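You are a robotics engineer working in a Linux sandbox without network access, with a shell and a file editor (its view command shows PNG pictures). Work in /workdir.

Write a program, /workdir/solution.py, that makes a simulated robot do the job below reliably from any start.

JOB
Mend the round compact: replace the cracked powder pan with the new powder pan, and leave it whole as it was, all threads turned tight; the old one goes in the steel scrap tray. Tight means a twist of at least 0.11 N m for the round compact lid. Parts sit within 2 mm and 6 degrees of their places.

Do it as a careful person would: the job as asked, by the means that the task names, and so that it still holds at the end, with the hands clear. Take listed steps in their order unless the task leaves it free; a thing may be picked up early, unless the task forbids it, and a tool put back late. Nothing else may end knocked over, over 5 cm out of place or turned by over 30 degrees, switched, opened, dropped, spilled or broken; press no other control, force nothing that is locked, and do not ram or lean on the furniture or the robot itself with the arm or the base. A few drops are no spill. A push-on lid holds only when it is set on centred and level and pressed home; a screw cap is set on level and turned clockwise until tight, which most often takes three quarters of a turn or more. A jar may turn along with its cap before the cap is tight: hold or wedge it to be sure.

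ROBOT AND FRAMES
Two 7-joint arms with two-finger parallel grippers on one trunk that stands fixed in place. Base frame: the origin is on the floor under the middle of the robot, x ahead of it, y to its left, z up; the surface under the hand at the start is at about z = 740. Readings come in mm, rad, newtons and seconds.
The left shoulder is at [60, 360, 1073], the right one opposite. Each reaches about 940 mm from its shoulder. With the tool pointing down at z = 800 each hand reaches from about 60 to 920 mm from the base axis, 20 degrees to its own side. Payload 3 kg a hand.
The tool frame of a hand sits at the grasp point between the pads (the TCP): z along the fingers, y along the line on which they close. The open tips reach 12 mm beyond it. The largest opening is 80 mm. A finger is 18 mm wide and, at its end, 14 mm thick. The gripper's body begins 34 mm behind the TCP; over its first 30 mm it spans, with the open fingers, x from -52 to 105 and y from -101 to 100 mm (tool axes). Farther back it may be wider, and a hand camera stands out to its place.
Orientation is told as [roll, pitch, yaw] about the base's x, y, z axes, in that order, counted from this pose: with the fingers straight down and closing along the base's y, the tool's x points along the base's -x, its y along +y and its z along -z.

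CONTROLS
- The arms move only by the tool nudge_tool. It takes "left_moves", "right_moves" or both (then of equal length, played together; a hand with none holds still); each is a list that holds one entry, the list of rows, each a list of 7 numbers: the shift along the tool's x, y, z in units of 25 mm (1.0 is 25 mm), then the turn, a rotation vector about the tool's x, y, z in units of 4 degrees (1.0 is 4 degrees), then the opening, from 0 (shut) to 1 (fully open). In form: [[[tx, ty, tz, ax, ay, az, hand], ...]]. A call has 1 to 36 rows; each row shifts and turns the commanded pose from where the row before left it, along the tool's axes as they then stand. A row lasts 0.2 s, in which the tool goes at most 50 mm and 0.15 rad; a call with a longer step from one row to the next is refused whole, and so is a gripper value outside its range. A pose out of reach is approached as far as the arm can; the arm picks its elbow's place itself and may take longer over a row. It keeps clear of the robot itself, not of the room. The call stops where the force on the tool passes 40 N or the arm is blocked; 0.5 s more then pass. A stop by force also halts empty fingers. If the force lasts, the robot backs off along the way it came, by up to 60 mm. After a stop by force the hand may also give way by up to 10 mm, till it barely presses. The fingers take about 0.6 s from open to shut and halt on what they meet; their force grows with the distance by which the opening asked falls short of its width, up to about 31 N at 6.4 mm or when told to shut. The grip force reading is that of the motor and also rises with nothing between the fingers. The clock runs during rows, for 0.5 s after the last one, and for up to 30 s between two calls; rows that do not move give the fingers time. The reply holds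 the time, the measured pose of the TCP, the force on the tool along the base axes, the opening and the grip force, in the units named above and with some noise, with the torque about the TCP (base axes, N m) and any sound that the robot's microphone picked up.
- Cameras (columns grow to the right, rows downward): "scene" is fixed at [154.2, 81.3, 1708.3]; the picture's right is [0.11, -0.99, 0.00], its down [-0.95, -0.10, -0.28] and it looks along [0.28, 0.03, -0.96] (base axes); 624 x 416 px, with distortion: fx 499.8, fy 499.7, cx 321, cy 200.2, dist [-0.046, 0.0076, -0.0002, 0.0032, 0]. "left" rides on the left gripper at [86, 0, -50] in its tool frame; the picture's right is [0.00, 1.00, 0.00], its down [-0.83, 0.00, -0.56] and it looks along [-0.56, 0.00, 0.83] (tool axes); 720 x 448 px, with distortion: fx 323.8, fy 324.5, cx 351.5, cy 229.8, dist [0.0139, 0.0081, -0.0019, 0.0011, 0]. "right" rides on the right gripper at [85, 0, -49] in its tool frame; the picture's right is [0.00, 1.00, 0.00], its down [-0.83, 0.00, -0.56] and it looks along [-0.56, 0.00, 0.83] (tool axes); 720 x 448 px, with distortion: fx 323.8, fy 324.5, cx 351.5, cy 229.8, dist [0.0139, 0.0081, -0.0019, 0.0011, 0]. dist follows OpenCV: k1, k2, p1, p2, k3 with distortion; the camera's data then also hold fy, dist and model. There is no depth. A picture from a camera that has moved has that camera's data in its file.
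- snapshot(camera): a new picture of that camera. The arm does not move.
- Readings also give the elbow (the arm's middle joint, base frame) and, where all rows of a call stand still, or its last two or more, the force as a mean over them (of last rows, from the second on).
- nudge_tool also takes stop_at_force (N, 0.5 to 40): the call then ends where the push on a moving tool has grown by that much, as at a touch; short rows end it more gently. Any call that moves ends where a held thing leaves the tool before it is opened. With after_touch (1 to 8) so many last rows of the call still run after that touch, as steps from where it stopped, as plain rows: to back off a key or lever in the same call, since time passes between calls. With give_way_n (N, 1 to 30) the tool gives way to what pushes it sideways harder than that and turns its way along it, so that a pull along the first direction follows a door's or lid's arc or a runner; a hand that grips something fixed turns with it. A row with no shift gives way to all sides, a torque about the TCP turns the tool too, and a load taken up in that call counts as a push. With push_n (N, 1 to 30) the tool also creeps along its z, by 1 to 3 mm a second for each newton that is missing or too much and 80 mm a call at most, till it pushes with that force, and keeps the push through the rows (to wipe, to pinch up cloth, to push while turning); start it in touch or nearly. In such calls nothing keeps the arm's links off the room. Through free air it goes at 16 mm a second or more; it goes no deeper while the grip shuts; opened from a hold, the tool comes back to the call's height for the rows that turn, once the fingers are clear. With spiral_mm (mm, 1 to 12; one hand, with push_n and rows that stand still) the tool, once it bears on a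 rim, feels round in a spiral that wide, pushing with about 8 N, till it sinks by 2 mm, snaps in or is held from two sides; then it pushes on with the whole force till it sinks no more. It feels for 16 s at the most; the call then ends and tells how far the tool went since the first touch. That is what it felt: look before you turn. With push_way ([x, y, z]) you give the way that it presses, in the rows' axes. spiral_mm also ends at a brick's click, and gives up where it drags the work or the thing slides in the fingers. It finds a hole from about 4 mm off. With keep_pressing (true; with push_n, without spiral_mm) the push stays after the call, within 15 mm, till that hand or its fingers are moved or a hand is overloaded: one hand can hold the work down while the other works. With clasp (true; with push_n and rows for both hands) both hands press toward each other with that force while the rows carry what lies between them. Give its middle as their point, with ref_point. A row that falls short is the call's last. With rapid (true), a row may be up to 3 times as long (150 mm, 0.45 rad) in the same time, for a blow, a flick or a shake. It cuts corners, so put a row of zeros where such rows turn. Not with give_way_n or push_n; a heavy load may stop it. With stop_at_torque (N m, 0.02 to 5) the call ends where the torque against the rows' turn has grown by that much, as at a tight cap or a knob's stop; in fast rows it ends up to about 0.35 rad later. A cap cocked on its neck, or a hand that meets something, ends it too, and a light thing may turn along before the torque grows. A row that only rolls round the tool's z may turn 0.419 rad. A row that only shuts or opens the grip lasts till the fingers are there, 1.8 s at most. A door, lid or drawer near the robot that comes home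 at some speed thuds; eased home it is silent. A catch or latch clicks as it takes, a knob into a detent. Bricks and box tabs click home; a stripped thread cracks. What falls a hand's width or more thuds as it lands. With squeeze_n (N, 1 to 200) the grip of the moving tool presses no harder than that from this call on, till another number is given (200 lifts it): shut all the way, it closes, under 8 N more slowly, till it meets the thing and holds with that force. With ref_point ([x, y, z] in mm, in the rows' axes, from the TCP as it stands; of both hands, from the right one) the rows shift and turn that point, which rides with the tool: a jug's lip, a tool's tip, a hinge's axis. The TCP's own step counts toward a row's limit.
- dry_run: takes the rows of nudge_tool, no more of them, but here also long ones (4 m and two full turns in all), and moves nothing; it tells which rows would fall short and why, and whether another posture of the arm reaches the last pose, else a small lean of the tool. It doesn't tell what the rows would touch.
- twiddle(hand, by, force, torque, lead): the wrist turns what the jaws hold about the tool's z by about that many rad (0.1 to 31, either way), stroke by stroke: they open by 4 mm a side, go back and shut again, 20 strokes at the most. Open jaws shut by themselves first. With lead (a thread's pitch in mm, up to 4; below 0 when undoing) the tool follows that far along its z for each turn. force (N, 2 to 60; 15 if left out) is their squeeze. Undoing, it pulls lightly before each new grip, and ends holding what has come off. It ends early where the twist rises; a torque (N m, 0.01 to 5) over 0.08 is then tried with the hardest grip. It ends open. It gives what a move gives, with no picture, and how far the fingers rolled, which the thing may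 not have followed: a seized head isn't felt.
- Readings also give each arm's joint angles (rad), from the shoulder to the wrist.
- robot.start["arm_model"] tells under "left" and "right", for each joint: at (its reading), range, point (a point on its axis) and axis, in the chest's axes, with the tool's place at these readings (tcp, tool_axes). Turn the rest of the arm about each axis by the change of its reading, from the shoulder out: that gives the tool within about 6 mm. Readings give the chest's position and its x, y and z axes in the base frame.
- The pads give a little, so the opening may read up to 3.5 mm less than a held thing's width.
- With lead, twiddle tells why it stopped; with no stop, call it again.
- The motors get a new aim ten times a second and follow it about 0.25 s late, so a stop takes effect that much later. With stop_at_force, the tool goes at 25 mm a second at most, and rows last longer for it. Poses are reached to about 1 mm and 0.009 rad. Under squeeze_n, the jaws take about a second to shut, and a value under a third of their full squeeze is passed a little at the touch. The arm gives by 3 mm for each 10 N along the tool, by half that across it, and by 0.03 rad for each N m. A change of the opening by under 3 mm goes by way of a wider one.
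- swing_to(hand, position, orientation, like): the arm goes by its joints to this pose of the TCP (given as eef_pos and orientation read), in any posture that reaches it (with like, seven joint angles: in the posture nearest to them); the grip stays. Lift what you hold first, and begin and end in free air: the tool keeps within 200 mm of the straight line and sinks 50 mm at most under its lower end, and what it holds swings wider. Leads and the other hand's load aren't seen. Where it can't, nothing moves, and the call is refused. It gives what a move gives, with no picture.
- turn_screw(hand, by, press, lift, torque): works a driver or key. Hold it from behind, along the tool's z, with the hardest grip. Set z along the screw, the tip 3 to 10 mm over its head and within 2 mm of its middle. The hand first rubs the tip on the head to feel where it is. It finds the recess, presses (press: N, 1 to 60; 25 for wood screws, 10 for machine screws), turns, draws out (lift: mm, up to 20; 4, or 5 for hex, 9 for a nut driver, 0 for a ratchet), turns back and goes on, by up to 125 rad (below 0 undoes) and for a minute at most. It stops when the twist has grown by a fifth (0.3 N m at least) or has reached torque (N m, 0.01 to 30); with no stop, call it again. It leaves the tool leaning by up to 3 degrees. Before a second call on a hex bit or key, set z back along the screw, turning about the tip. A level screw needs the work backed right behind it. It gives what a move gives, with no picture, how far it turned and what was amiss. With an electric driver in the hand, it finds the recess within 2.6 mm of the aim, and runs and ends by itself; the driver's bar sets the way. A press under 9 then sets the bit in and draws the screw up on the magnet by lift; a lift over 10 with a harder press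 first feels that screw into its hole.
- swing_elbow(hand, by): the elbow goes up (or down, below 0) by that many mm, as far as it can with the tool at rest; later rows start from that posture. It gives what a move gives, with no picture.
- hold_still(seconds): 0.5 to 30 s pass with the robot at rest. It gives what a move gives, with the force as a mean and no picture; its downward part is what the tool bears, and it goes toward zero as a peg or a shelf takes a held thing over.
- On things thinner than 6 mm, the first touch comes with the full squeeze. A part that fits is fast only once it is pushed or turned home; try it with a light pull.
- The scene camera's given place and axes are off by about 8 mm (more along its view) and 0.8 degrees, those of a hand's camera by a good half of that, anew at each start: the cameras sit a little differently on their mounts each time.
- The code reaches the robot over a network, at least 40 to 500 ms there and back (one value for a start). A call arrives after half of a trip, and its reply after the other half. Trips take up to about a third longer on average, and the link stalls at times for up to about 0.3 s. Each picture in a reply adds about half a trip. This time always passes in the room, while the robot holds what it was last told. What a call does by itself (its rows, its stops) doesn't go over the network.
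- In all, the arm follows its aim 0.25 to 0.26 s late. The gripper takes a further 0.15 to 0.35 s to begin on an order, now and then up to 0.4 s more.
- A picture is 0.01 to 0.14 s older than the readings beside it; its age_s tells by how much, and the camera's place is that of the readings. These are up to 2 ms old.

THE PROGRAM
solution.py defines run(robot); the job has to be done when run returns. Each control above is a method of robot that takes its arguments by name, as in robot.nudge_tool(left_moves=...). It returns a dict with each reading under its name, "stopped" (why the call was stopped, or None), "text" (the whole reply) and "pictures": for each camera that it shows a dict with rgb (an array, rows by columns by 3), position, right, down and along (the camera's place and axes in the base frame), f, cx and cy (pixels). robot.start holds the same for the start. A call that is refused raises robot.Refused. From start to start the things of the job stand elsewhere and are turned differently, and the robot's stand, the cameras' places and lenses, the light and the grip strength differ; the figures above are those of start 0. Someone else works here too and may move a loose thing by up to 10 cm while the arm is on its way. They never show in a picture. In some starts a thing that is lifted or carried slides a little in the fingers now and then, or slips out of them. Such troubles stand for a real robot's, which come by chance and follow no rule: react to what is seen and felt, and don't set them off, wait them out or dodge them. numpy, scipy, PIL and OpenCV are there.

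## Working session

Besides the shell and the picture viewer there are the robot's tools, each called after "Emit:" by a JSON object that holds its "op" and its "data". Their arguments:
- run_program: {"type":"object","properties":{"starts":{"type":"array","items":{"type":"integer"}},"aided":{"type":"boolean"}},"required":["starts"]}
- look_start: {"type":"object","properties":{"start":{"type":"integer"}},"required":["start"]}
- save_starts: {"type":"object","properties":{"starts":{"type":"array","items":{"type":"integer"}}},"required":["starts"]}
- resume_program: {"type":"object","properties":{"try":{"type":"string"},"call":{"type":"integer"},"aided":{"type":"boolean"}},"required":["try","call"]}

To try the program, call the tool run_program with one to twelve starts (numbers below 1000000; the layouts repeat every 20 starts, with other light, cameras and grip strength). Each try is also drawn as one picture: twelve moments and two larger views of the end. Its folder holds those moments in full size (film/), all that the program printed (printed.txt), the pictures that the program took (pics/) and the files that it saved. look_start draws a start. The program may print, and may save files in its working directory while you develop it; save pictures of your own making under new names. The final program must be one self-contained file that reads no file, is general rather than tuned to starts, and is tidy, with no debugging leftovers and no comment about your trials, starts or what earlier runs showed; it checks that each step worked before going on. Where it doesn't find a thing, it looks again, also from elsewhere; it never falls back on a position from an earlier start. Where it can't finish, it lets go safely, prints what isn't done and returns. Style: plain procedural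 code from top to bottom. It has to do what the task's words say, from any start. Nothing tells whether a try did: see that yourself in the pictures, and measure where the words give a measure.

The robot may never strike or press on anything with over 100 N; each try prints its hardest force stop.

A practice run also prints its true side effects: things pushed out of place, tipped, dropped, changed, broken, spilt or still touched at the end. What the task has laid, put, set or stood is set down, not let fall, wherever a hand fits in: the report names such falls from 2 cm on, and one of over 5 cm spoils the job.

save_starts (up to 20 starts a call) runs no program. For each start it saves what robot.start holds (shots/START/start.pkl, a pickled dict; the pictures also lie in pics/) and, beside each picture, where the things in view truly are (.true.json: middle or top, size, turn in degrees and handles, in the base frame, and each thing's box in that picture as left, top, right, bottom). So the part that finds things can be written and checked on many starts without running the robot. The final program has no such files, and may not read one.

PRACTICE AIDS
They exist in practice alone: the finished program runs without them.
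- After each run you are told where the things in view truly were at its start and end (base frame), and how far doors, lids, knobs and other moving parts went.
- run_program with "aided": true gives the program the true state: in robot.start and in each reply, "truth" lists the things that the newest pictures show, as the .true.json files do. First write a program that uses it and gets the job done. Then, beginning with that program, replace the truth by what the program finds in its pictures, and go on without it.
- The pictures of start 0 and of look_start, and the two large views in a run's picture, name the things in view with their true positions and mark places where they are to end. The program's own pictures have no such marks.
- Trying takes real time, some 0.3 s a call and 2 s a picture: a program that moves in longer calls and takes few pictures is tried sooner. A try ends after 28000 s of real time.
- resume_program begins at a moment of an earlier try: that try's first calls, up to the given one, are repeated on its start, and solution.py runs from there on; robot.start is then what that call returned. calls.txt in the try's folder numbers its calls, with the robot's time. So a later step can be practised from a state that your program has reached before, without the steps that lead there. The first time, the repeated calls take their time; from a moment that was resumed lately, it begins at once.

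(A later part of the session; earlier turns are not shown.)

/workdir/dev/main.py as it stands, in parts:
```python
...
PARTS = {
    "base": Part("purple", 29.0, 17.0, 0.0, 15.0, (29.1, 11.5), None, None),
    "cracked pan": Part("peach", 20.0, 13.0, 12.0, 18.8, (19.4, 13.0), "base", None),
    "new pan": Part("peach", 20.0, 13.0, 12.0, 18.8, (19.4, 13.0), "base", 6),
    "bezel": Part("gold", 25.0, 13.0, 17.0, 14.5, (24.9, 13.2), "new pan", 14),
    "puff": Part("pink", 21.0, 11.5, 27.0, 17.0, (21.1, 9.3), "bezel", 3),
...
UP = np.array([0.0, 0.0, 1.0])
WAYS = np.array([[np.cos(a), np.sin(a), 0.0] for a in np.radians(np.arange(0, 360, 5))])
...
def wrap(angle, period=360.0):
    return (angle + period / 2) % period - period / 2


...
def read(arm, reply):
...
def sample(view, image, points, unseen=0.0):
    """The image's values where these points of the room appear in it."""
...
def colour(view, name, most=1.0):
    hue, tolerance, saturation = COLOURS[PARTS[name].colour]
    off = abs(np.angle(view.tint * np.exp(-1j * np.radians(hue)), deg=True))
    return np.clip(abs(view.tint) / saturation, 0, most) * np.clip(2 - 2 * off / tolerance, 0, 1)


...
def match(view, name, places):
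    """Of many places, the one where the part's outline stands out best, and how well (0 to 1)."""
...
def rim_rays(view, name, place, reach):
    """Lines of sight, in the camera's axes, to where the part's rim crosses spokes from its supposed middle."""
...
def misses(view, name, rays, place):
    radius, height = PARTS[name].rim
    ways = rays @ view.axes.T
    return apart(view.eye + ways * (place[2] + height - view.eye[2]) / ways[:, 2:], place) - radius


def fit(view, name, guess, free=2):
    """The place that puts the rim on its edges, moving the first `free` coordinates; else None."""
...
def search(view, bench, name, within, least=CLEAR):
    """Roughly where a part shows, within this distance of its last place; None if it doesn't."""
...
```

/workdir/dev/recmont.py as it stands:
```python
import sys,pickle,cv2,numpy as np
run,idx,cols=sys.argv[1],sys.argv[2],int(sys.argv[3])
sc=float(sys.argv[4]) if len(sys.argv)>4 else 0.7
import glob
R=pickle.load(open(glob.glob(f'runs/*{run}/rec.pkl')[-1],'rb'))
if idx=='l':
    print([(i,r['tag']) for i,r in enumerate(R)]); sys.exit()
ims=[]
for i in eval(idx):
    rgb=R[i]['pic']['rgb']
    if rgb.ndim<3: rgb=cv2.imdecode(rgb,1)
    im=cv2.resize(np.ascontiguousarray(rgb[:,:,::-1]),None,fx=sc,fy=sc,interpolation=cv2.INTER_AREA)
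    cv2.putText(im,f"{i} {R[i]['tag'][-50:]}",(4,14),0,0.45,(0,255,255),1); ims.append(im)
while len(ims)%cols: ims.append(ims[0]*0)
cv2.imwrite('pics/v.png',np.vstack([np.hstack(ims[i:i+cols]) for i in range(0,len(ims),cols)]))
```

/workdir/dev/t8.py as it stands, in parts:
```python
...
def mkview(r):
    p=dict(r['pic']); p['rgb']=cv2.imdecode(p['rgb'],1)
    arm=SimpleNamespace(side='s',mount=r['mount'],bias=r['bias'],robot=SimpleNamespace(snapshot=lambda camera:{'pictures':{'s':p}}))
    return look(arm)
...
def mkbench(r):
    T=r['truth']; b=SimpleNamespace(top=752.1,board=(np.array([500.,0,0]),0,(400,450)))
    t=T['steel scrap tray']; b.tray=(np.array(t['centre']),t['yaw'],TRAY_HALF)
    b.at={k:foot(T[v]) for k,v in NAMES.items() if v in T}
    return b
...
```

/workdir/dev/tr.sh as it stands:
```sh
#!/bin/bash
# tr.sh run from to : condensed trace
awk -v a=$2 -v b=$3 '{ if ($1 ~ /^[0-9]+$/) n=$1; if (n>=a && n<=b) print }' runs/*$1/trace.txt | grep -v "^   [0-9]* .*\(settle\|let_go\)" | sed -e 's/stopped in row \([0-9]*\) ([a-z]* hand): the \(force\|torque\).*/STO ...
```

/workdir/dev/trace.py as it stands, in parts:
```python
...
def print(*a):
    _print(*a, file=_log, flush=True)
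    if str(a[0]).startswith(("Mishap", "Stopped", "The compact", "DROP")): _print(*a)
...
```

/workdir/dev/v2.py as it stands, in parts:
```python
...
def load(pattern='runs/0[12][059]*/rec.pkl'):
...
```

Emit:
{"op": "run_program", "data": {"starts": [100,101,102,103,104,105,106,107,108,109,110,111], "aided": true}}

```text
start 100: the program ran to its end; ended at 501 s after 286 calls; force stops 0; side effects: none; picture: runs/033_start100/film.png
truly, at the start (base frame, mm): round compact base middle [388.0, 12.0, 760.0], turned -130.0 degrees; new powder pan middle [397.0, 104.0, 758.0], turned 2.0 degrees; round compact lid middle [388.0, 12.0, 780.0], turned -130.0 degrees; scrap tray top [504.0, 231.0, 756.0], turned -90.0 degrees; steel scrap tray middle [504.0, 231.0, 759.0], turned -90.0 degrees; compact leaflet middle [739.0, 70.0, 873.0], turned -96.0 degrees; repairs work board middle [434.0, 66.0, 746.0], turned -90.0 degrees; black sock tray middle [585.0, -425.0, 757.0], turned -90.0 degrees
truly, at the end (base frame, mm): round compact lid middle [398.0, 3.0, 780.0], turned -125.0 degrees; cracked powder pan middle [503.0, 231.0, 762.0], turned -126.0 degrees; repairs work board middle [434.0, 66.0, 746.0], turned -90.0 degrees; steel scrap tray middle [504.0, 231.0, 759.0], turned -90.0 degrees; compact leaflet middle [739.0, 70.0, 873.0], turned -96.0 degrees; pink face cloth middle [356.0, -665.0, 761.0]; black sock tray middle [585.0, -425.0, 757.0], turned -90.0 degrees; white guest towel middle [546.0, -650.0, 757.0]
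The compact is mended and the cracked pan is in the scrap tray.

start 101: the program ran to its end; ended at 573 s after 302 calls; force stops 0; side effects: none; picture: runs/033_start101/film.png
truly, at the start (base frame, mm): round compact base middle [378.0, -9.0, 760.0], turned -121.0 degrees; new powder pan middle [391.0, -160.0, 758.0], turned 150.0 degrees; round compact lid middle [378.0, -9.0, 780.0], turned -121.0 degrees; scrap tray top [497.0, 64.0, 756.0], turned -172.0 degrees; black sock tray middle [585.0, -425.0, 757.0], turned -90.0 degrees; steel scrap tray middle [497.0, 64.0, 759.0], turned -172.0 degrees; repairs work board middle [445.0, 40.0, 746.0], turned -90.0 degrees; compact leaflet middle [742.0, -33.0, 873.0], turned -89.0 degrees
truly, at the end (base frame, mm): round compact base middle [384.0, -1.0, 760.0], turned -125.0 degrees; new powder pan middle [383.0, -1.0, 770.0], turned -170.0 degrees; round compact lid middle [384.0, -1.0, 780.0], turned -70.0 degrees; cracked powder pan middle [496.0, 66.0, 762.0], turned -148.0 degrees; scrap tray top [497.0, 64.0, 756.0], turned -173.0 degrees; repairs work board middle [445.0, 40.0, 746.0], turned -90.0 degrees; steel scrap tray middle [497.0, 64.0, 759.0], turned -173.0 degrees; compact leaflet middle [742.0, -33.0, 873.0], turned -89.0 degrees
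The compact is mended and the cracked pan is in the scrap tray.

start 102: the program ran to its end; ended at 563 s after 324 calls; force stops 0; side effects: none; picture: runs/033_start102/film.png
truly, at the start (base frame, mm): round compact base middle [531.0, 46.0, 760.0], turned -104.0 degrees; new powder pan middle [444.0, 7.0, 758.0], turned 17.0 degrees; round compact lid middle [531.0, 46.0, 780.0], turned -104.0 degrees; scrap tray top [561.0, 179.0, 756.0], turned -91.0 degrees; steel scrap tray middle [561.0, 179.0, 759.0], turned -91.0 degrees; repairs work board middle [489.0, 15.0, 746.0], turned -91.0 degrees; compact leaflet middle [795.0, 55.0, 873.0], turned -95.0 degrees
truly, at the end (base frame, mm): round compact base middle [542.0, 48.0, 760.0], turned -102.0 degrees; round compact lid middle [542.0, 48.0, 780.0], turned -3.0 degrees; cracked powder pan middle [559.0, 177.0, 762.0], turned -143.0 degrees; scrap tray top [561.0, 179.0, 756.0], turned -91.0 degrees; repairs work board middle [489.0, 15.0, 746.0], turned -91.0 degrees; steel scrap tray middle [561.0, 179.0, 759.0], turned -91.0 degrees; compact leaflet middle [795.0, 55.0, 873.0], turned -95.0 degrees; pink face cloth middle [406.0, -715.0, 761.0]; black sock tray middle [635.0, -475.0, 757.0], turned -90.0 degrees; white guest towel middle [596.0, -700.0, 757.0]
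Mishap: the compact wasn't where it had been.
The compact is mended and the cracked pan is in the scrap tray.

start 103: the program ran to its end; ended at 643 s after 317 calls; force stops 0; side effects: none; picture: runs/033_start103/film.png
truly, at the start (base frame, mm): round compact base middle [456.0, 24.0, 760.0], turned -50.0 degrees; new powder pan middle [309.0, -133.0, 758.0], turned 121.0 degrees; round compact lid middle [456.0, 24.0, 780.0], turned -50.0 degrees; scrap tray top [435.0, 159.0, 756.0], turned 145.0 degrees; steel scrap tray middle [435.0, 159.0, 759.0], turned 145.0 degrees; repairs work board middle [431.0, 74.0, 746.0], turned -94.0 degrees; compact leaflet middle [774.0, -17.0, 873.0], turned -77.0 degrees
truly, at the end (base frame, mm): round compact lid middle [464.0, 20.0, 780.0], turned 30.0 degrees; repairs work board middle [432.0, 74.0, 746.0], turned -94.0 degrees; steel scrap tray middle [435.0, 159.0, 759.0], turned 145.0 degrees; compact leaflet middle [774.0, -17.0, 873.0], turned -77.0 degrees; black sock tray middle [585.0, -475.0, 757.0], turned -90.0 degrees; pink face cloth middle [356.0, -715.0, 761.0]; white guest towel middle [546.0, -700.0, 757.0]
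The compact is mended and the cracked pan is in the scrap tray.

start 104: the program ran to its end; ended at 559 s after 356 calls; force stops 0; side effects: none; picture: runs/033_start104/film.png
truly, at the start (base frame, mm): round compact base middle [570.0, -99.0, 760.0], turned -112.0 degrees; new powder pan middle [653.0, -89.0, 758.0], turned -99.0 degrees; round compact lid middle [570.0, -99.0, 780.0], turned -112.0 degrees; scrap tray top [662.0, 136.0, 756.0], turned -94.0 degrees; steel scrap tray middle [662.0, 136.0, 759.0], turned -94.0 degrees; repairs work board middle [581.0, -24.0, 746.0], turned -94.0 degrees
truly, at the end (base frame, mm): round compact base middle [579.0, -106.0, 760.0], turned -113.0 degrees; round compact lid middle [579.0, -106.0, 780.0], turned -56.0 degrees; cracked powder pan middle [662.0, 140.0, 762.0], turned -152.0 degrees; repairs work board middle [581.0, -25.0, 746.0], turned -94.0 degrees; steel scrap tray middle [662.0, 135.0, 759.0], turned -94.0 degrees; compact leaflet middle [933.0, 17.0, 873.0], turned -92.0 degrees; pink face cloth middle [506.0, -765.0, 761.0]
Mishap: the views of the compact don't agree.
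The compact is mended and the cracked pan is in the scrap tray.

start 105: the program ran to its end; ended at 593 s after 326 calls; force stops 0; side effects: none; picture: runs/033_start105/film.png
truly, at the start (base frame, mm): round compact base middle [486.0, 24.0, 760.0], turned -60.0 degrees; new powder pan middle [521.0, -107.0, 758.0], turned 100.0 degrees; round compact lid middle [486.0, 24.0, 780.0], turned -60.0 degrees; scrap tray top [502.0, 152.0, 756.0], turned -22.0 degrees; steel scrap tray middle [502.0, 152.0, 759.0], turned -22.0 degrees; repairs work board middle [523.0, 80.0, 746.0], turned -92.0 degrees; black sock tray middle [685.0, -375.0, 757.0], turned -90.0 degrees; compact leaflet middle [868.0, 188.0, 873.0], turned -90.0 degrees
truly, at the end (base frame, mm): round compact lid middle [494.0, 14.0, 780.0], turned -8.0 degrees; cracked powder pan middle [499.0, 152.0, 762.0], turned -27.0 degrees; scrap tray top [502.0, 151.0, 756.0], turned -22.0 degrees; repairs work board middle [524.0, 79.0, 746.0], turned -92.0 degrees; steel scrap tray middle [502.0, 151.0, 759.0], turned -22.0 degrees; pink face cloth middle [456.0, -615.0, 761.0]; compact leaflet middle [868.0, 188.0, 873.0], turned -90.0 degrees; white guest towel middle [646.0, -600.0, 757.0]
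The compact is mended and the cracked pan is in the scrap tray.

start 106: the program ran to its end; ended at 576 s after 319 calls; force stops 0; side effects: none; picture: runs/033_start106/film.png
truly, at the start (base frame, mm): round compact base middle [502.0, -39.0, 760.0], turned -124.0 degrees; new powder pan middle [352.0, 35.0, 758.0], turned -12.0 degrees; round compact lid middle [502.0, -39.0, 780.0], turned -124.0 degrees; scrap tray top [498.0, 179.0, 756.0], turned -88.0 degrees; steel scrap tray middle [498.0, 179.0, 759.0], turned -88.0 degrees; repairs work board middle [433.0, 12.0, 746.0], turned -88.0 degrees; compact leaflet middle [758.0, -24.0, 873.0], turned -89.0 degrees; black sock tray middle [585.0, -475.0, 757.0], turned -90.0 degrees
truly, at the end (base frame, mm): round compact base middle [510.0, -48.0, 760.0], turned -126.0 degrees; round compact lid middle [510.0, -48.0, 780.0], turned -131.0 degrees; cracked powder pan middle [496.0, 178.0, 762.0], turned -167.0 degrees; scrap tray top [499.0, 179.0, 756.0], turned -88.0 degrees; repairs work board middle [433.0, 12.0, 746.0], turned -88.0 degrees; compact leaflet middle [758.0, -24.0, 873.0], turned -89.0 degrees; steel scrap tray middle [499.0, 179.0, 759.0], turned -88.0 degrees; black sock tray middle [585.0, -475.0, 757.0], turned -90.0 degrees; pink face cloth middle [356.0, -715.0, 761.0]; white guest towel middle [546.0, -700.0, 757.0]
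The compact is mended and the cracked pan is in the scrap tray.

start 107: the program ran to its end; ended at 564 s after 356 calls; force stops 1, the hardest at 40 N; side effects: none; picture: runs/033_start107/film.png
truly, at the start (base frame, mm): round compact base middle [437.0, -19.0, 760.0], turned -95.0 degrees; new powder pan middle [416.0, -190.0, 758.0], turned -81.0 degrees; round compact lid middle [437.0, -19.0, 780.0], turned -95.0 degrees; scrap tray top [561.0, -46.0, 756.0], turned -47.0 degrees; repairs work board middle [491.0, -57.0, 746.0], turned -91.0 degrees; steel scrap tray middle [561.0, -46.0, 759.0], turned -47.0 degrees; black sock tray middle [635.0, -475.0, 757.0], turned -90.0 degrees; compact leaflet middle [793.0, -36.0, 873.0], turned -91.0 degrees
truly, at the end (base frame, mm): round compact base middle [443.0, -12.0, 760.0], turned -97.0 degrees; new powder pan middle [443.0, -12.0, 770.0], turned -87.0 degrees; round compact lid middle [443.0, -12.0, 780.0], turned -46.0 degrees; cracked powder pan middle [560.0, -46.0, 762.0], turned -91.0 degrees; scrap tray top [561.0, -46.0, 756.0], turned -47.0 degrees; repairs work board middle [491.0, -57.0, 746.0], turned -91.0 degrees; steel scrap tray middle [561.0, -46.0, 759.0], turned -47.0 degrees; compact leaflet middle [793.0, -36.0, 873.0], turned -91.0 degrees
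The compact is mended and the cracked pan is in the scrap tray.

start 108: the program ran to its end; ended at 710 s after 390 calls; force stops 0; side effects: none; picture: runs/033_start108/film.png
truly, at the start (base frame, mm): round compact base middle [645.0, -150.0, 760.0], turned -46.0 degrees; new powder pan middle [504.0, -288.0, 758.0], turned 9.0 degrees; round compact lid middle [645.0, -150.0, 780.0], turned -46.0 degrees; scrap tray top [596.0, -9.0, 756.0], turned 12.0 degrees; steel scrap tray middle [596.0, -9.0, 759.0], turned 12.0 degrees; repairs work board middle [584.0, -67.0, 746.0], turned -86.0 degrees; black sock tray middle [735.0, -525.0, 757.0], turned -90.0 degrees
truly, at the end (base frame, mm): round compact base middle [655.0, -149.0, 760.0], turned -42.0 degrees; round compact lid middle [655.0, -149.0, 780.0], turned 5.0 degrees; cracked powder pan middle [592.0, -10.0, 762.0], turned -72.0 degrees; scrap tray top [596.0, -8.0, 756.0], turned 12.0 degrees; repairs work board middle [584.0, -66.0, 746.0], turned -86.0 degrees; steel scrap tray middle [596.0, -8.0, 759.0], turned 12.0 degrees; compact leaflet middle [922.0, -47.0, 873.0], turned -91.0 degrees; black sock tray middle [735.0, -525.0, 757.0], turned -90.0 degrees
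Mishap: the puff doesn't sit right.
The compact is mended and the cracked pan is in the scrap tray.

start 109: the program ran to its end; ended at 653 s after 334 calls; force stops 0; side effects: none; picture: runs/033_start109/film.png
truly, at the start (base frame, mm): round compact base middle [459.0, -77.0, 760.0], turned -42.0 degrees; new powder pan middle [380.0, -64.0, 758.0], turned 177.0 degrees; round compact lid middle [459.0, -77.0, 780.0], turned -42.0 degrees; steel scrap tray middle [423.0, 57.0, 759.0], turned -54.0 degrees; repairs work board middle [477.0, -22.0, 746.0], turned -89.0 degrees; black sock tray middle [635.0, -475.0, 757.0], turned -90.0 degrees; compact leaflet middle [826.0, 33.0, 873.0], turned -71.0 degrees
truly, at the end (base frame, mm): round compact base middle [470.0, -75.0, 760.0], turned -44.0 degrees; new powder pan middle [469.0, -74.0, 770.0], turned 173.0 degrees; round compact lid middle [470.0, -75.0, 780.0], turned 8.0 degrees; cracked powder pan middle [422.0, 58.0, 762.0], turned -53.0 degrees; scrap tray top [423.0, 57.0, 756.0], turned -54.0 degrees; repairs work board middle [477.0, -22.0, 746.0], turned -89.0 degrees; steel scrap tray middle [423.0, 57.0, 759.0], turned -54.0 degrees; compact leaflet middle [826.0, 33.0, 873.0], turned -71.0 degrees
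The compact is mended and the cracked pan is in the scrap tray.

start 110: the program ran to its end; ended at 606 s after 312 calls; force stops 0; side effects: none; picture: runs/033_start110/film.png
truly, at the start (base frame, mm): round compact base middle [350.0, -7.0, 760.0], turned -105.0 degrees; new powder pan middle [444.0, -18.0, 758.0], turned 178.0 degrees; round compact lid middle [350.0, -7.0, 780.0], turned -105.0 degrees; scrap tray top [510.0, 201.0, 756.0], turned -93.0 degrees; steel scrap tray middle [510.0, 201.0, 759.0], turned -93.0 degrees; black sock tray middle [585.0, -475.0, 757.0], turned -90.0 degrees; repairs work board middle [432.0, 39.0, 746.0], turned -93.0 degrees; compact leaflet middle [771.0, 80.0, 873.0], turned -93.0 degrees
truly, at the end (base frame, mm): round compact base middle [360.0, -17.0, 760.0], turned -107.0 degrees; round compact lid middle [360.0, -17.0, 780.0], turned -57.0 degrees; cracked powder pan middle [509.0, 202.0, 762.0], turned -145.0 degrees; scrap tray top [510.0, 200.0, 756.0], turned -93.0 degrees; repairs work board middle [432.0, 39.0, 746.0], turned -93.0 degrees; steel scrap tray middle [510.0, 200.0, 759.0], turned -93.0 degrees; black sock tray middle [585.0, -475.0, 757.0], turned -90.0 degrees; pink face cloth middle [356.0, -715.0, 761.0]; white guest towel middle [546.0, -700.0, 757.0]; compact leaflet middle [771.0, 80.0, 873.0], turned -93.0 degrees
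The compact is mended and the cracked pan is in the scrap tray.

start 111: the program ran to its end; ended at 656 s after 347 calls; force stops 0; side effects: none; picture: runs/033_start111/film.png
truly, at the start (base frame, mm): round compact base middle [390.0, -23.0, 760.0], turned -58.0 degrees; new powder pan middle [564.0, -66.0, 758.0], turned -140.0 degrees; round compact lid middle [390.0, -23.0, 780.0], turned -58.0 degrees; scrap tray top [558.0, 101.0, 756.0], turned -90.0 degrees; steel scrap tray middle [558.0, 101.0, 759.0], turned -90.0 degrees; repairs work board middle [487.0, -63.0, 746.0], turned -90.0 degrees; compact leaflet middle [835.0, -20.0, 873.0], turned -76.0 degrees
truly, at the end (base frame, mm): round compact base middle [395.0, -33.0, 760.0], turned -64.0 degrees; round compact lid middle [395.0, -33.0, 780.0], turned -10.0 degrees; cracked powder pan middle [558.0, 104.0, 762.0], turned -100.0 degrees; scrap tray top [558.0, 101.0, 756.0], turned -90.0 degrees; repairs work board middle [487.0, -64.0, 746.0], turned -90.0 degrees; steel scrap tray middle [558.0, 101.0, 759.0], turned -90.0 degrees; black sock tray middle [635.0, -525.0, 757.0], turned -90.0 degrees; pink face cloth middle [406.0, -765.0, 761.0]; compact leaflet middle [835.0, -20.0, 873.0], turned -76.0 degrees
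Mishap: the fingers closed to 0 mm, which isn't the new pan.
The compact is mended and the cracked pan is in the scrap tray.
```

```bash
cd /workdir; grep -n -B8 -A3 "Mishap" runs/033_start102/trace.txt | cut -c1-150; echo; grep -n -B22 -A1 "Mishap" runs/033_start104/trace.txt | grep "truth\|picture\|Mishap" | cut -c1-150; echo; grep -n -B4 -A4 "40 N\|passed" runs/033_start107/trace.txt | cut -c1-220 | head -30; grep -n "40 N" runs/033_start107/calls.txt | cut -c1-200; echo; grep -B24 -A3 "Mishap" runs/033_start108/trace.txt | grep -v "settle\|let_go" | cut -c1-150; grep -h "^tight" runs/033*/trace.txt | tr '\n' ';'
```

```text
17-   12 prepare>calibrate>look picture 3
18-   13 prepare>calibrate>travel>fly 22.5 [579.0, 80.9, 826.7] 0 F [1.4, 0.0, -0.5] T 0.01 w 79.8 0.1
19-   14 prepare>calibrate>look picture 4
20-   15 prepare>calibrate>travel>fly 27.7 [502.7, 47.0, 827.9] -90 F [0.1, -0.6, -0.9] T -0.01 w 79.8 0.0
21-   16 prepare>calibrate>look picture 5
22-   17 prepare>calibrate>travel>fly 29.3 [502.8, 47.1, 831.4] -90 F [1.1, 0.0, -1.1] T 0.02 w 79.8 0.0
23-   18 prepare>calibrate>travel>fly 33.7 [507.4, 41.2, 831.4] -170 F [1.1, -0.4, 0.7] T 0.03 w 79.8 0.1
24-   19 prepare>calibrate>look picture 6
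25:Mishap: the compact wasn't where it had been.
26-   20 prepare>survey>travel>fly 37.9 [506.7, 41.6, 1119.8] -170 F [-0.1, 0.1, -0.1] T 0.02 w 79.8 0.2
27-   21 prepare>survey>travel>fly 45.8 [402.6, 188.2, 1119.9] -3 F [-0.3, -0.1, -0.4] T 0.04 w 79.8 0.0
28-   22 prepare>survey>travel>fly 47.0 [401.1, 191.2, 1119.8] 0 F [-0.2, 0.7, 0.4] T -0.01 w 79.8 0.0

5-      truth steel scrap tray [662.0, 136.0, 759.0] tilt 0
6-   2 prepare>survey>look picture 0
8-   4 prepare>survey>look picture 1
12-   8 prepare>calibrate>look picture 2
16-   11 prepare>calibrate>look picture 3
18-   13 prepare>calibrate>look picture 4
20-   15 prepare>calibrate>look picture 5
23-   18 prepare>calibrate>look picture 6
26-   21 prepare>calibrate>look picture 7
27:Mishap: the views of the compact don't agree.

146-   123 take_off>pick>shift 208.8 [440.4, -16.0, 782.5] 0 F [-0.3, 0.1, 0.9] T 0.01 w 49.6 24.5 heard: pop
147-   124 take_off>pick>fly 210.1 [439.8, -14.1, 803.9] 0 F [-0.3, 0.4, 0.3] T 0.0 w 49.6 25.4
148-   125 take_off>park>set_down>carry>travel>fly 212.6 [381.3, -94.1, 804.1] 0 F [0.0, 0.7, -0.7] T 0.02 w 49.6 25.0
149-   126 take_off>park>set_down>shift 215.4 [385.4, -95.7, 771.2] 0 F [0.6, 0.4, 0.4] T -0.01 w 49.6 24.6
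150:   127 take_off>park>set_down>touch>shift 217.7 [386.1, -95.5, 764.4] 0 F [0.7, 1.3, 0.7] T -0.01 w 49.6 24.4 stops so far: 1, the hardest at 40 N stopped in row 9 (right hand): the force on the tool passed its limit
151:   128 take_off>park>set_down>release>let_go>stay 219.1 [386.0, -95.6, 764.4] 0 F [-0.6, 0.4, 0.4] T 0.03 w 49.6 8.5 stops so far: 1, the hardest at 40 N
152:   129 take_off>park>set_down>release>let_go>stay 220.4 [386.0, -95.5, 764.5] 0 F [-0.8, 0.3, -0.1] T 0.01 w 51.1 0.1 stops so far: 1, the hardest at 40 N
153:   130 take_off>park>set_down>release>let_go>stay 221.5 [386.0, -95.5, 764.5] 0 F [-0.4, 0.3, 0.6] T 0.0 w 55.2 0.1 stops so far: 1, the hardest at 40 N
154:   131 take_off>park>set_down>release>let_go>stay 222.7 [386.0, -95.6, 764.5] 0 F [-0.2, 0.5, 0.5] T -0.04 w 66.3 0.1 stops so far: 1, the hardest at 40 N
155-      truth gold bezel [385.0, -96.0, 758.0] tilt 0
156-   132 take_off>park>set_down>release>look picture 17
157:   133 take_off>park>set_down>release>fly 224.4 [384.9, -95.6, 834.5] 0 F [-0.4, 0.6, 0.8] T -0.01 w 66.3 0.1 stops so far: 1, the hardest at 40 N
158:   134 take_off>find>travel>fly 225.7 [440.6, -96.5, 837.8] 0 F [0.0, 0.2, -1.1] T -0.02 w 66.3 0.0 stops so far: 1, the hardest at 40 N
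159-   135 take_off>find>look picture 18
160-      note bezel [385.6 -95.5 752.1] err [0.6 0.5 0.1]
161:   136 scrap>find_tray>travel>fly 227.4 [440.3, -95.5, 882.5] 0 F [-1.4, -0.5, -0.7] T 0.02 w 66.3 0.1 stops so far: 1, the hardest at 40 N
162:   137 scrap>find_tray>travel>fly 229.4 [553.0, -51.5, 882.8] 0 F [0.0, 0.1, 0.5] T 0.01 w 66.3 0.1 stops so far: 1, the hardest at 40 N
163-   138 scrap>find_tray>look picture 19
164:   139 scrap>find>travel>fly 231.3 [495.4, -15.0, 884.6] 0 F [-0.6, 0.4, -0.6] T 0.01 w 66.3 0.0 stops so far: 1, the hardest at 40 N
165:   140 scrap>find>travel>fly 232.5 [494.3, -18.3, 837.5] 0 F [0.0, 0.2, 0.7] T 0.0 w 66.3 0.1 stops so far: 1, the hardest at 40 N
166-   141 scrap>find>look picture 20
167-      note cracked pan [439.7 -15.8 764.1] err [-0.3  0.2  0.1]
168:   142 scrap>pick>travel>fly 234.7 [438.0, -15.9, 836.1] 0 F [0.7, -0.1, -0.7] T -0.02 w 56.3 0.2 stops so far: 1, the hardest at 40 N
169:   143 scrap>pick>settle>shift 235.6 [439.7, -16.1, 836.1] 0 F [0.6, 0.8, 0.4] T 0.01 w 56.3 0.1 stops so far: 1, the hardest at 40 N
170:   144 scrap>pick>sink>shift 239.8 [441.5, -13.5, 781.9] 0 F [-0.8, 0.3, -0.7] T -0.01 w 56.3 0.0 stops so far: 1, the hardest at 40 N
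171:   145 scrap>pick>sink>settle>shift 240.6 [440.3, -15.4, 783.4] 0 F [0.4, -0.4, 0.2] T 0.0 w 56.3 0.0 stops so far: 1, the hardest at 40 N
172:   146 scrap>pick>sink>settle>shift 241.5 [439.9, -16.2, 782.1] 0 F [0.8, -0.1, -0.6] T 0.05 w 56.3 0.1 stops so far: 1, the hardest at 40 N
173:   147 scrap>pick>sink>settle>shift 242.3 [439.9, -16.1, 782.2] 0 F [0.3, -0.6, -0.1] T 0.01 w 56.3 0.0 stops so far: 1, the hardest at 40 N
174:   148 scrap>pick>stay 244.1 [439.3, -16.3, 782.3] 0 F [-0.4, -1.0, -1.0] T 0.01 w 38.7 25.6 stops so far: 1, the hardest at 40 N
175:   149 scrap>pick>fly 245.4 [441.5, -16.3, 811.1] 0 F [0.7, -0.5, -0.4] T -0.01 w 38.7 25.8 stops so far: 1, the hardest at 40 N

   241 put_in>seat>touch>shift 439.9 [648.1, -147.8, 795.3] 0 F [-0.5, -0.1, 0.1] T -0.02 w 40.0 43.9 stopped in row 8 (right hand): the force on the 
touched puff [ 0.5  0.4 -0.7]
   242 put_in>seat>press>stay 441.7 [648.2, -147.8, 795.2] 0 F [0.0, -0.8, 1.8] T -0.02 w 40.0 43.3
pressed puff [ 0.6  0.4 -0.8] 
      truth round compact base [648.0, -151.0, 760.0] tilt 0
      truth new powder pan [648.0, -152.0, 770.0] tilt 0
      truth powder puff [647.0, -146.0, 786.0] tilt 9
      truth gold bezel [648.0, -151.0, 776.0] tilt 0
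   247 put_in>seat>release>look picture 39
   248 put_in>seat>release>fly 449.5 [648.2, -148.3, 836.7] 0 F [0.4, 0.3, 0.1] T 0.01 w 57.6 0.0
   249 put_in>sits_right>find>travel>fly 451.0 [701.8, -147.8, 836.5] 0 F [-1.0, -0.5, 0.4] T -0.01 w 57.6 0.1
   250 put_in>sits_right>find>look picture 40
      note puff [ 648.  -145.8  779.2] err [1.  0.2 3.2]
   251 put_in>sits_right>feel_top>travel>fly 453.1 [647.9, -145.1, 836.6] 0 F [-0.2, 0.8, 0.4] T 0.02 w 25.4 0.1
   252 put_in>sits_right>feel_top>sink>shift 456.0 [648.6, -146.1, 809.0] 0 F [0.2, -0.4, -1.2] T -0.06 w 25.4 0.0
   256 put_in>sits_right>feel_top>touch>shift 460.9 [647.6, -145.4, 805.4] 0 F [0.0, 0.7, 0.6] T -0.04 w 25.4 0.0 stopped in row 5 (right hand): the f
felt puff 2.7
Mishap: the puff doesn't sit right.
   257 recover>fly 462.3 [647.9, -145.2, 836.0] 0 F [0.0, 0.4, 0.1] T -0.02 w 25.4 0.1
   258 put_in>take_off>find>travel>fly 463.8 [702.6, -146.6, 838.5] 0 F [-0.4, -0.5, 0.3] T -0.02 w 25.4 0.1
      truth powder puff [648.0, -147.0, 786.0] tilt 8
tight 0.21 True 0.0 178 -0.7;tight 0.21 True 0.0 175 -0.5;tight 0.21 True 0.02 178 -0.8;tight 0.21 True 0.02 177 -0.5;tight 0.21 True 0.03 176 -0.7;tight 0.21 True 0.01 179 -0.6;tight 0.21 True 0.07 174 -0.5;tight 0.21 True 0.04 179 -0.6;tight 0.21 True 0.07 176 -0.6;tight 0.21 True 0.05 177 -0.7;tight 0.21 True 0.04 177 -0.5;tight 0.21 True 0.03 171 -0.3;
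```

```bash
cd /workdir; python3 - <<'EOF'
import pickle,glob
for f in sorted(glob.glob('runs/033*/rec.pkl')):
    R=pickle.load(open(f,'rb')); out=[]
    last=None
    for i,r in enumerate(R):
        T=r['truth']
        if 'powder puff' in T:
            v=(T['powder puff']['yaw'],T.get('round compact base',{}).get('yaw'))
            if v!=last: out.append((i,)+v)
            last=v
    print(f[5:17],R[0]['truth'].get('round compact base',{}).get('yaw'),out)
EOF
```

```text
033_start100 -130.0 [(12, -125.0, -125.0), (14, -155.0, -125.0), (27, -155.0, -126.0), (38, -170.0, -126.0), (45, -170.0, -125.0), (47, -170.0, -126.0), (48, -170.0, -127.0)]
033_start101 -121.0 [(11, -117.0, -117.0), (17, -117.0, -118.0), (27, -117.0, -119.0), (38, -132.0, -119.0), (39, -132.0, -118.0), (45, -132.0, -119.0), (48, -132.0, -120.0)]
033_start102 -104.0 [(18, -100.0, -100.0), (21, -129.0, -100.0), (24, -129.0, -99.0), (45, -144.0, -99.0), (54, -144.0, -100.0)]
033_start103 -50.0 [(12, -46.0, -46.0), (14, -32.0, -46.0), (46, -32.0, -47.0), (49, -32.0, -48.0)]
033_start104 -112.0 [(20, -107.0, -107.0), (35, -107.0, -108.0), (47, -106.0, -108.0), (57, -106.0, -109.0)]
033_start105 -60.0 [(11, -57.0, -57.0), (38, -56.0, -57.0), (44, -57.0, -57.0), (45, -57.0, -56.0), (47, -57.0, -57.0), (48, -57.0, -58.0)]
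033_start106 -124.0 [(11, -120.0, -120.0), (14, -105.0, -120.0), (17, -105.0, -121.0), (27, -105.0, -120.0), (38, -119.0, -120.0), (47, -119.0, -121.0), (48, -119.0, -122.0)]
033_start107 -95.0 [(11, -90.0, -90.0), (47, -90.0, -91.0), (48, -90.0, -92.0)]
033_start108 -46.0 [(12, -41.0, -41.0), (17, -41.0, -42.0), (27, -41.0, -41.0), (39, -33.0, -37.0), (49, -34.0, -37.0), (55, -34.0, -38.0)]
033_start109 -42.0 [(11, -38.0, -38.0), (38, -22.0, -38.0), (39, -23.0, -38.0), (47, -23.0, -39.0)]
033_start110 -105.0 [(11, -101.0, -101.0), (14, -102.0, -101.0), (38, -87.0, -101.0), (47, -87.0, -102.0), (48, -87.0, -103.0)]
033_start111 -58.0 [(13, -55.0, -55.0), (41, -70.0, -55.0), (42, -71.0, -55.0), (50, -71.0, -56.0), (51, -71.0, -57.0)]
```

```bash
cd /workdir; bash dev/tr.sh 033_start108 205 247 | cut -c1-130; python3 dev/recmont.py 033_start102 '[2,3,4,5,6]' 3 0.6; cp pics/v.png pics/v1.png; python3 dev/recmont.py 033_start104 '[2,3,4,5,6,7]' 3 0.6; python3 -c "
import cv2,numpy as np
cv2.imwrite('pics/v.png',np.vstack([cv2.imread('pics/v1.png'),cv2.imread('pics/v.png')]))"
```

```text
      truth gold bezel [647.0, -148.0, 776.0] tilt 0
   208 seat>release>look picture 33
   209 seat>release>fly 394.1 [647.1, -148.2, 834.7] 0 F [0.1, 0.2, 0.2] T -0.04 w 65.8 0.1
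   210 sits_right>find>travel>fly 395.5 [703.6, -147.9, 837.8] 0 F [-0.7, -0.4, -0.4] T 0.01 w 65.8 0.2
   211 sits_right>find>look picture 34
      note bezel [ 647.5 -148.2  769.2] err [ 0.5 -0.2  0.2]
   212 find>travel>fly 398.4 [754.5, -232.0, 837.8] 0 F [0.2, 0.4, 0.6] T -0.02 w 65.8 0.1
   213 find>look picture 35
      note puff [ 698.1 -231.5  752.2] err [ 0.1 -0.5  0.2]
   214 sits_right>find>travel>fly 401.2 [701.1, -147.9, 837.6] 0 F [-1.0, -0.4, 0.2] T -0.03 w 65.8 0.0
   215 sits_right>find>look picture 36
      note bezel [ 647.4 -148.1  769.2] err [ 0.4 -0.1  0.2]
   216 seat>find>travel>fly 404.1 [753.6, -230.0, 836.5] 0 F [-0.9, -0.9, -0.3] T -0.02 w 65.8 0.0
   217 seat>find>look picture 37
      note puff [ 698.  -231.4  752.2] err [ 0.  -0.4  0.2]
   218 seat>pick>travel>fly 406.3 [697.3, -232.3, 836.8] 0 F [-0.1, -0.1, 0.4] T -0.02 w 57.8 0.1
   222 seat>pick>sink>shift 414.8 [698.5, -230.8, 769.7] 0 F [0.4, 0.4, 0.3] T -0.02 w 57.8 0.0
   229 seat>pick>stay 423.1 [698.3, -231.2, 769.0] 0 F [0.5, -0.6, 0.3] T -0.02 w 40.0 43.3
   230 seat>pick>fly 424.7 [698.7, -231.7, 808.5] 0 F [-0.8, 0.5, -0.6] T -0.01 w 40.0 43.4
   231 seat>find>travel>fly 427.2 [702.1, -146.7, 809.9] 0 F [0.0, 0.0, -0.2] T -0.01 w 40.0 43.5
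      truth powder puff [702.0, -147.0, 799.0] tilt 0
      in hand puff [-0. -0. -0.] tilt 0
   232 seat>find>look picture 38
      note bezel [ 647.2 -148.2  769.2] err [ 0.2 -0.2  0.2]
   233 seat>carry>travel>fly 429.7 [647.2, -149.4, 809.7] 0 F [0.4, 0.3, 0.8] T 0.01 w 40.0 42.9
   235 seat>sink>shift 432.2 [648.1, -148.1, 801.3] 0 F [-0.2, -0.5, -0.1] T 0.0 w 40.0 43.3
   241 seat>touch>shift 439.9 [648.1, -147.8, 795.3] 0 F [-0.5, -0.1, 0.1] T -0.02 w 40.0 43.9 STOP8
touched puff [ 0.5  0.4 -0.7]
   242 seat>press>stay 441.7 [648.2, -147.8, 795.2] 0 F [0.0, -0.8, 1.8] T -0.02 w 40.0 43.3
pressed puff [ 0.6  0.4 -0.8] 
      truth round compact base [648.0, -151.0, 760.0] tilt 0
      truth new powder pan [648.0, -152.0, 770.0] tilt 0
      truth powder puff [647.0, -146.0, 786.0] tilt 9
      truth gold bezel [648.0, -151.0, 776.0] tilt 0
   247 seat>release>look picture 39
```

View /workdir/pics/v.png

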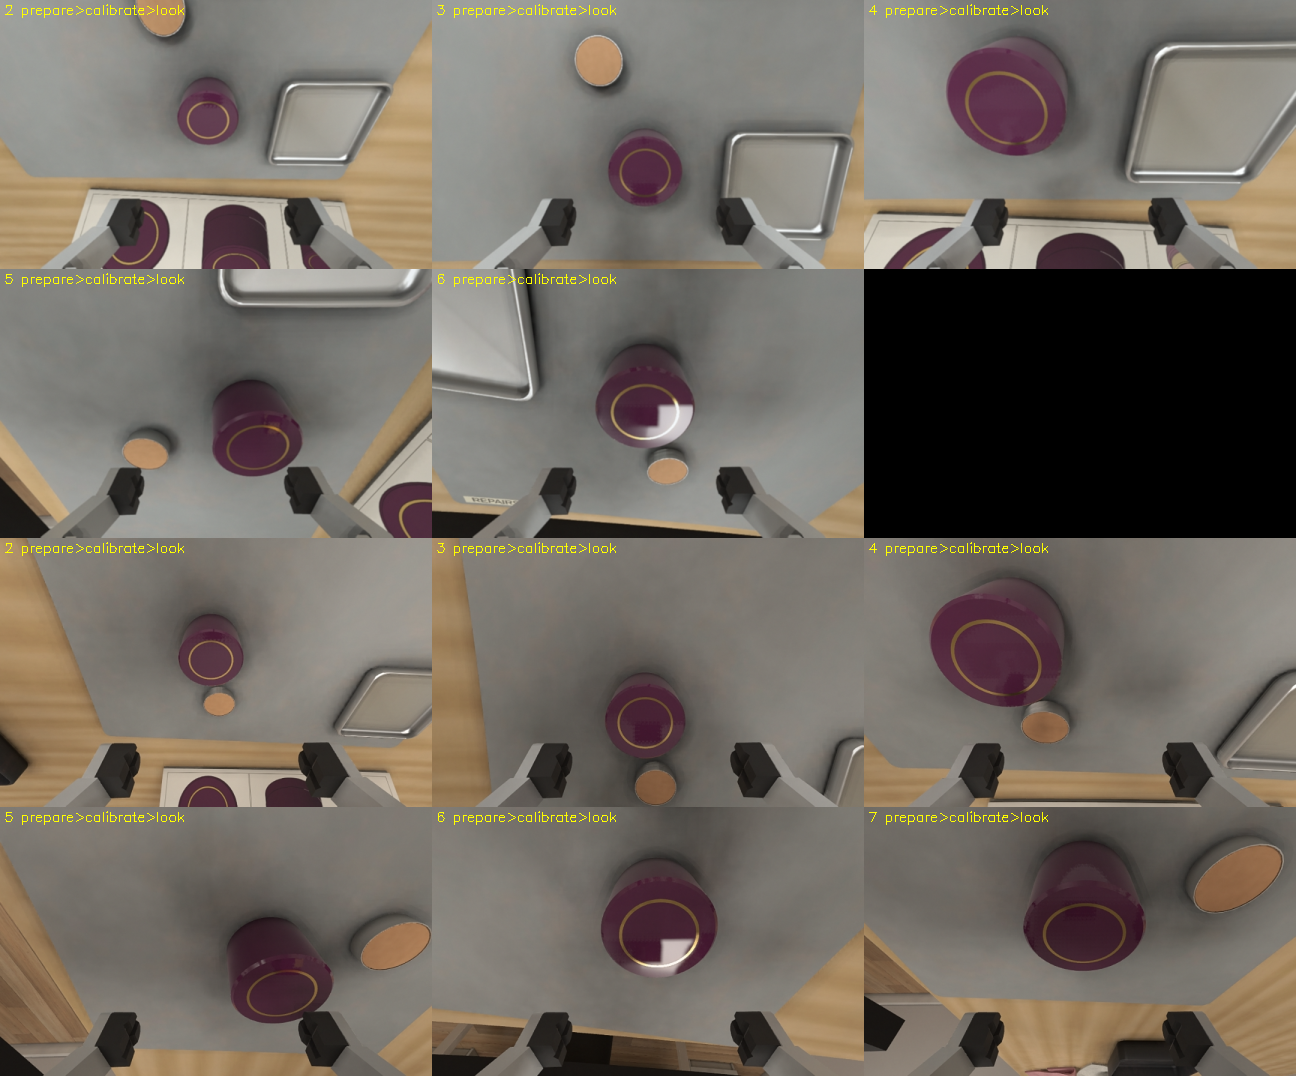

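```bash
cd /workdir; cat > dev/t10.py <<'EOF'
import sys; sys.path.insert(0,'dev')
from t8 import *
np.set_printoptions(precision=2,suppress=True,linewidth=200)
for run in ('033_start102','033_start104'):
    R=pickle.load(open(f'runs/{run}/rec.pkl','rb'))
    for i,r in enumerate(R):
        if 'calibrate' not in r['tag']: continue
        v=mkview(r); b=mkbench(r); tp=b.at['lid']
        g=search(v,b,'lid',40)
        p=None if g is None else fit(v,'lid',g,3)
        p0=fit(v,'lid',tp,3)
        out=[run[4:],i,None if g is None else (round(match(v,'lid',g[None])[0],2),(g-tp).round()),None if p is None else p-tp,p0 if p0 is None else p0-tp]
        if p is not None:
            rays=rim_rays(v,'lid',p,2); m=abs(misses(v,'lid',rays,p)); out+= [len(rays),np.median(m).round(2),(m<0.6).sum()]
        print(*out)
EOF
python3 dev/t10.py
```

```text
start102 2 (np.float32(0.8), array([ 6., -1., -6.])) [ 6.77  0.12 -5.63] [ 6.77  0.12 -5.63] 72 0.03 72
start102 3 (np.float32(0.8), array([  6.,   2., -12.])) [ 3.64  0.51 -7.39] [ 3.64  0.51 -7.39] 72 0.02 72
start102 4 (np.float32(0.79), array([ 6., -1., -6.])) [ 6.24  0.7  -5.61] [ 6.24  0.7  -5.61] 72 0.03 72
start102 5 (np.float32(0.71), array([ 2., -6., -6.])) [ 2.11 -6.18 -5.65] [ 2.11 -6.18 -5.64] 72 0.05 72
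start102 6 None None [-4.71 -3.35 -5.28]
start102 9 (np.float32(0.77), array([ 6., -1., -6.])) [ 6.76  0.23 -5.76] [ 6.76  0.23 -5.76] 72 0.02 72
start102 10 (np.float32(0.83), array([  6.,   2., -12.])) [ 3.25  0.27 -7.49] [ 3.25  0.27 -7.49] 72 0.02 72
start102 11 (np.float32(0.79), array([ 6., -1., -6.])) [ 6.61  0.66 -5.53] [ 6.61  0.66 -5.53] 72 0.03 72
start102 12 (np.float32(0.7), array([ 2., -6., -6.])) [ 2.38 -6.31 -5.91] [ 2.38 -6.31 -5.91] 72 0.05 72
start102 13 (np.float32(0.47), array([-4., -4., -6.])) [-4.8  -3.4  -5.29] [-4.8  -3.4  -5.29] 54 0.03 54
start102 14 (np.float32(0.74), array([ 2., -8., -6.])) [ 2.11 -8.03 -4.44] [ 2.11 -8.03 -4.44] 72 0.06 72
start104 2 (np.float32(0.8), array([-5.,  4.,  6.])) [-1.98  3.79  4.01] [-1.98  3.79  4.01] 72 0.05 72
start104 3 (np.float32(0.78), array([5., 4., 0.])) [0.44 3.86 5.74] [0.44 3.86 5.74] 72 0.02 72
start104 4 (np.float32(0.8), array([-2.,  4.,  6.])) [-1.33  3.41  4.2 ] [-1.33  3.41  4.2 ] 72 0.04 72
start104 5 (np.float32(0.72), array([2., 6., 6.])) [5.31 2.53 3.9 ] [5.31 2.53 3.9 ] 72 0.1 72
start104 6 (np.float32(0.6), array([ 5., -4.,  6.])) [ 4.33 -3.3   4.61] [ 4.33 -3.3   4.61] 59 0.03 58
start104 7 (np.float32(0.79), array([5., 6., 6.])) [4.47 2.7  3.86] [4.47 2.7  3.86] 72 0.07 72
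start104 10 (np.float32(0.81), array([-5.,  4.,  6.])) [-1.92  3.8   3.84] [-1.92  3.8   3.84] 72 0.04 72
start104 11 (np.float32(0.79), array([0., 4., 6.])) [-0.34  3.74  5.43] [-0.34  3.74  5.43] 72 0.02 72
start104 12 (np.float32(0.81), array([-2.,  4.,  6.])) [-1.13  3.42  4.81] [-1.13  3.42  4.81] 72 0.04 72
start104 13 (np.float32(0.78), array([2., 6., 6.])) [5.1  2.16 3.91] [5.1  2.16 3.91] 72 0.09 72
start104 14 (np.float32(0.57), array([ 5., -4.,  6.])) [ 4.27 -3.26  4.45] [ 4.27 -3.26  4.45] 63 0.03 60
start104 15 (np.float32(0.82), array([5., 6., 6.])) [4.86 3.03 3.76] [4.85 3.03 3.76] 72 0.06 72
```

```bash
cd /workdir; cat > dev/t11.py <<'EOF'
import sys; sys.path.insert(0,'dev')
from t8 import *
def ribbon(view, place):
    rings = place + PARTS["puff"].height * UP + np.arange(8, 16)[:, None, None] * WAYS
    pink = sample(view, colour(view, "puff"), rings).mean(0)
    return np.angle(-pink @ (WAYS[:, 0] + 1j * WAYS[:, 1]) ** 2, deg=True) / 2
np.set_printoptions(precision=1,suppress=True,linewidth=200)
ims=[]
for f in sorted(glob.glob('runs/03[03]*/rec.pkl')):
    R=pickle.load(open(f,'rb')); tr=open(f.replace('rec.pkl','trace.txt')).read().split('\n'); E=[]
    for li,l in enumerate(tr[:-1]):
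        if 'find>look picture' not in l or 'note puff' not in tr[li+1]: continue
        r=R[int(l.split()[-1])]; v=mkview(r); t=r['truth']['powder puff']
        p=np.array(tr[li+1].split('[')[1].split(']')[0].split(),float)
        if not E and len(ims)<6: ims.append(v.picture['rgb'][0:260,220:480,::-1])
        E.append(wrap(ribbon(v,p)-t['yaw'],180))
    print(f[5:17],np.array(E))
cv2.imwrite('pics/v.png',np.hstack(ims))
EOF
python3 dev/t11.py
```

```text
030_start11/ [0.5 0.5 0.5 0.5 0.3 0.3 0.3]
030_start14/ [ 0.2  0.5  0.4  0.3 -0.1 -0.1  0. ]
030_start15/ [-0.3 -0.3 -0.2 -0.3  0.3  0.3  0.4]
030_start16/ [-0.1  0.2  0.4  0.3 -0.4 -0.5 -0.4]
030_start17/ [0.3 0.4 0.3 0.4 0.3 0.3 0.3]
030_start18/ [0.  0.9 0.9 1.  0.1 0.4 0.4]
030_start19/ [ 0.4  0.1  0.1  0.2 -0.2 -0.2  0.1  0.1  0.1]
030_start4/r [-0.4  0.1  0.2  0.2 -0.3 -0.2 -0.3]
033_start100 [0.6 0.5 0.5 0.7 0.4 0.4 0.5]
033_start101 [-0.  -0.4 -0.3 -0.4 -0.4 -0.3 -0.3]
033_start102 [ 0.3 -0.4 -0.3 -0.4 -0.2  0.   0.1]
033_start103 [-0.1  0.3  0.2  0.2  0.1  0.2  0.1]
033_start104 [ 0.3 -0.   0.1 -0.  -0.2 -0.3 -0.3]
033_start105 [ 0.2 -0.1 -0.  -0.1 -0.5 -0.5  0.4]
033_start106 [ 0.3  0.8  0.8  0.7 -0.   0.  -0.2]
033_start107 [-0.3  0.2  0.1  0.1 -0.5 -0.4 -0.3]
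033_start108 [ 0.   0.4  0.2  0.2 -0.1  0.2 -0.  -0.1 -0.2  0.8  0.7]
033_start109 [-0.2  0.5  0.5  0.4  0.3  0.3  0.3]
033_start110 [-0.   0.5  0.6  0.7  0.1  0.1  0. ]
033_start111 [ 0.2 -0.5 -0.5 -0.5 -0.1 -0.2 -0.1]
```

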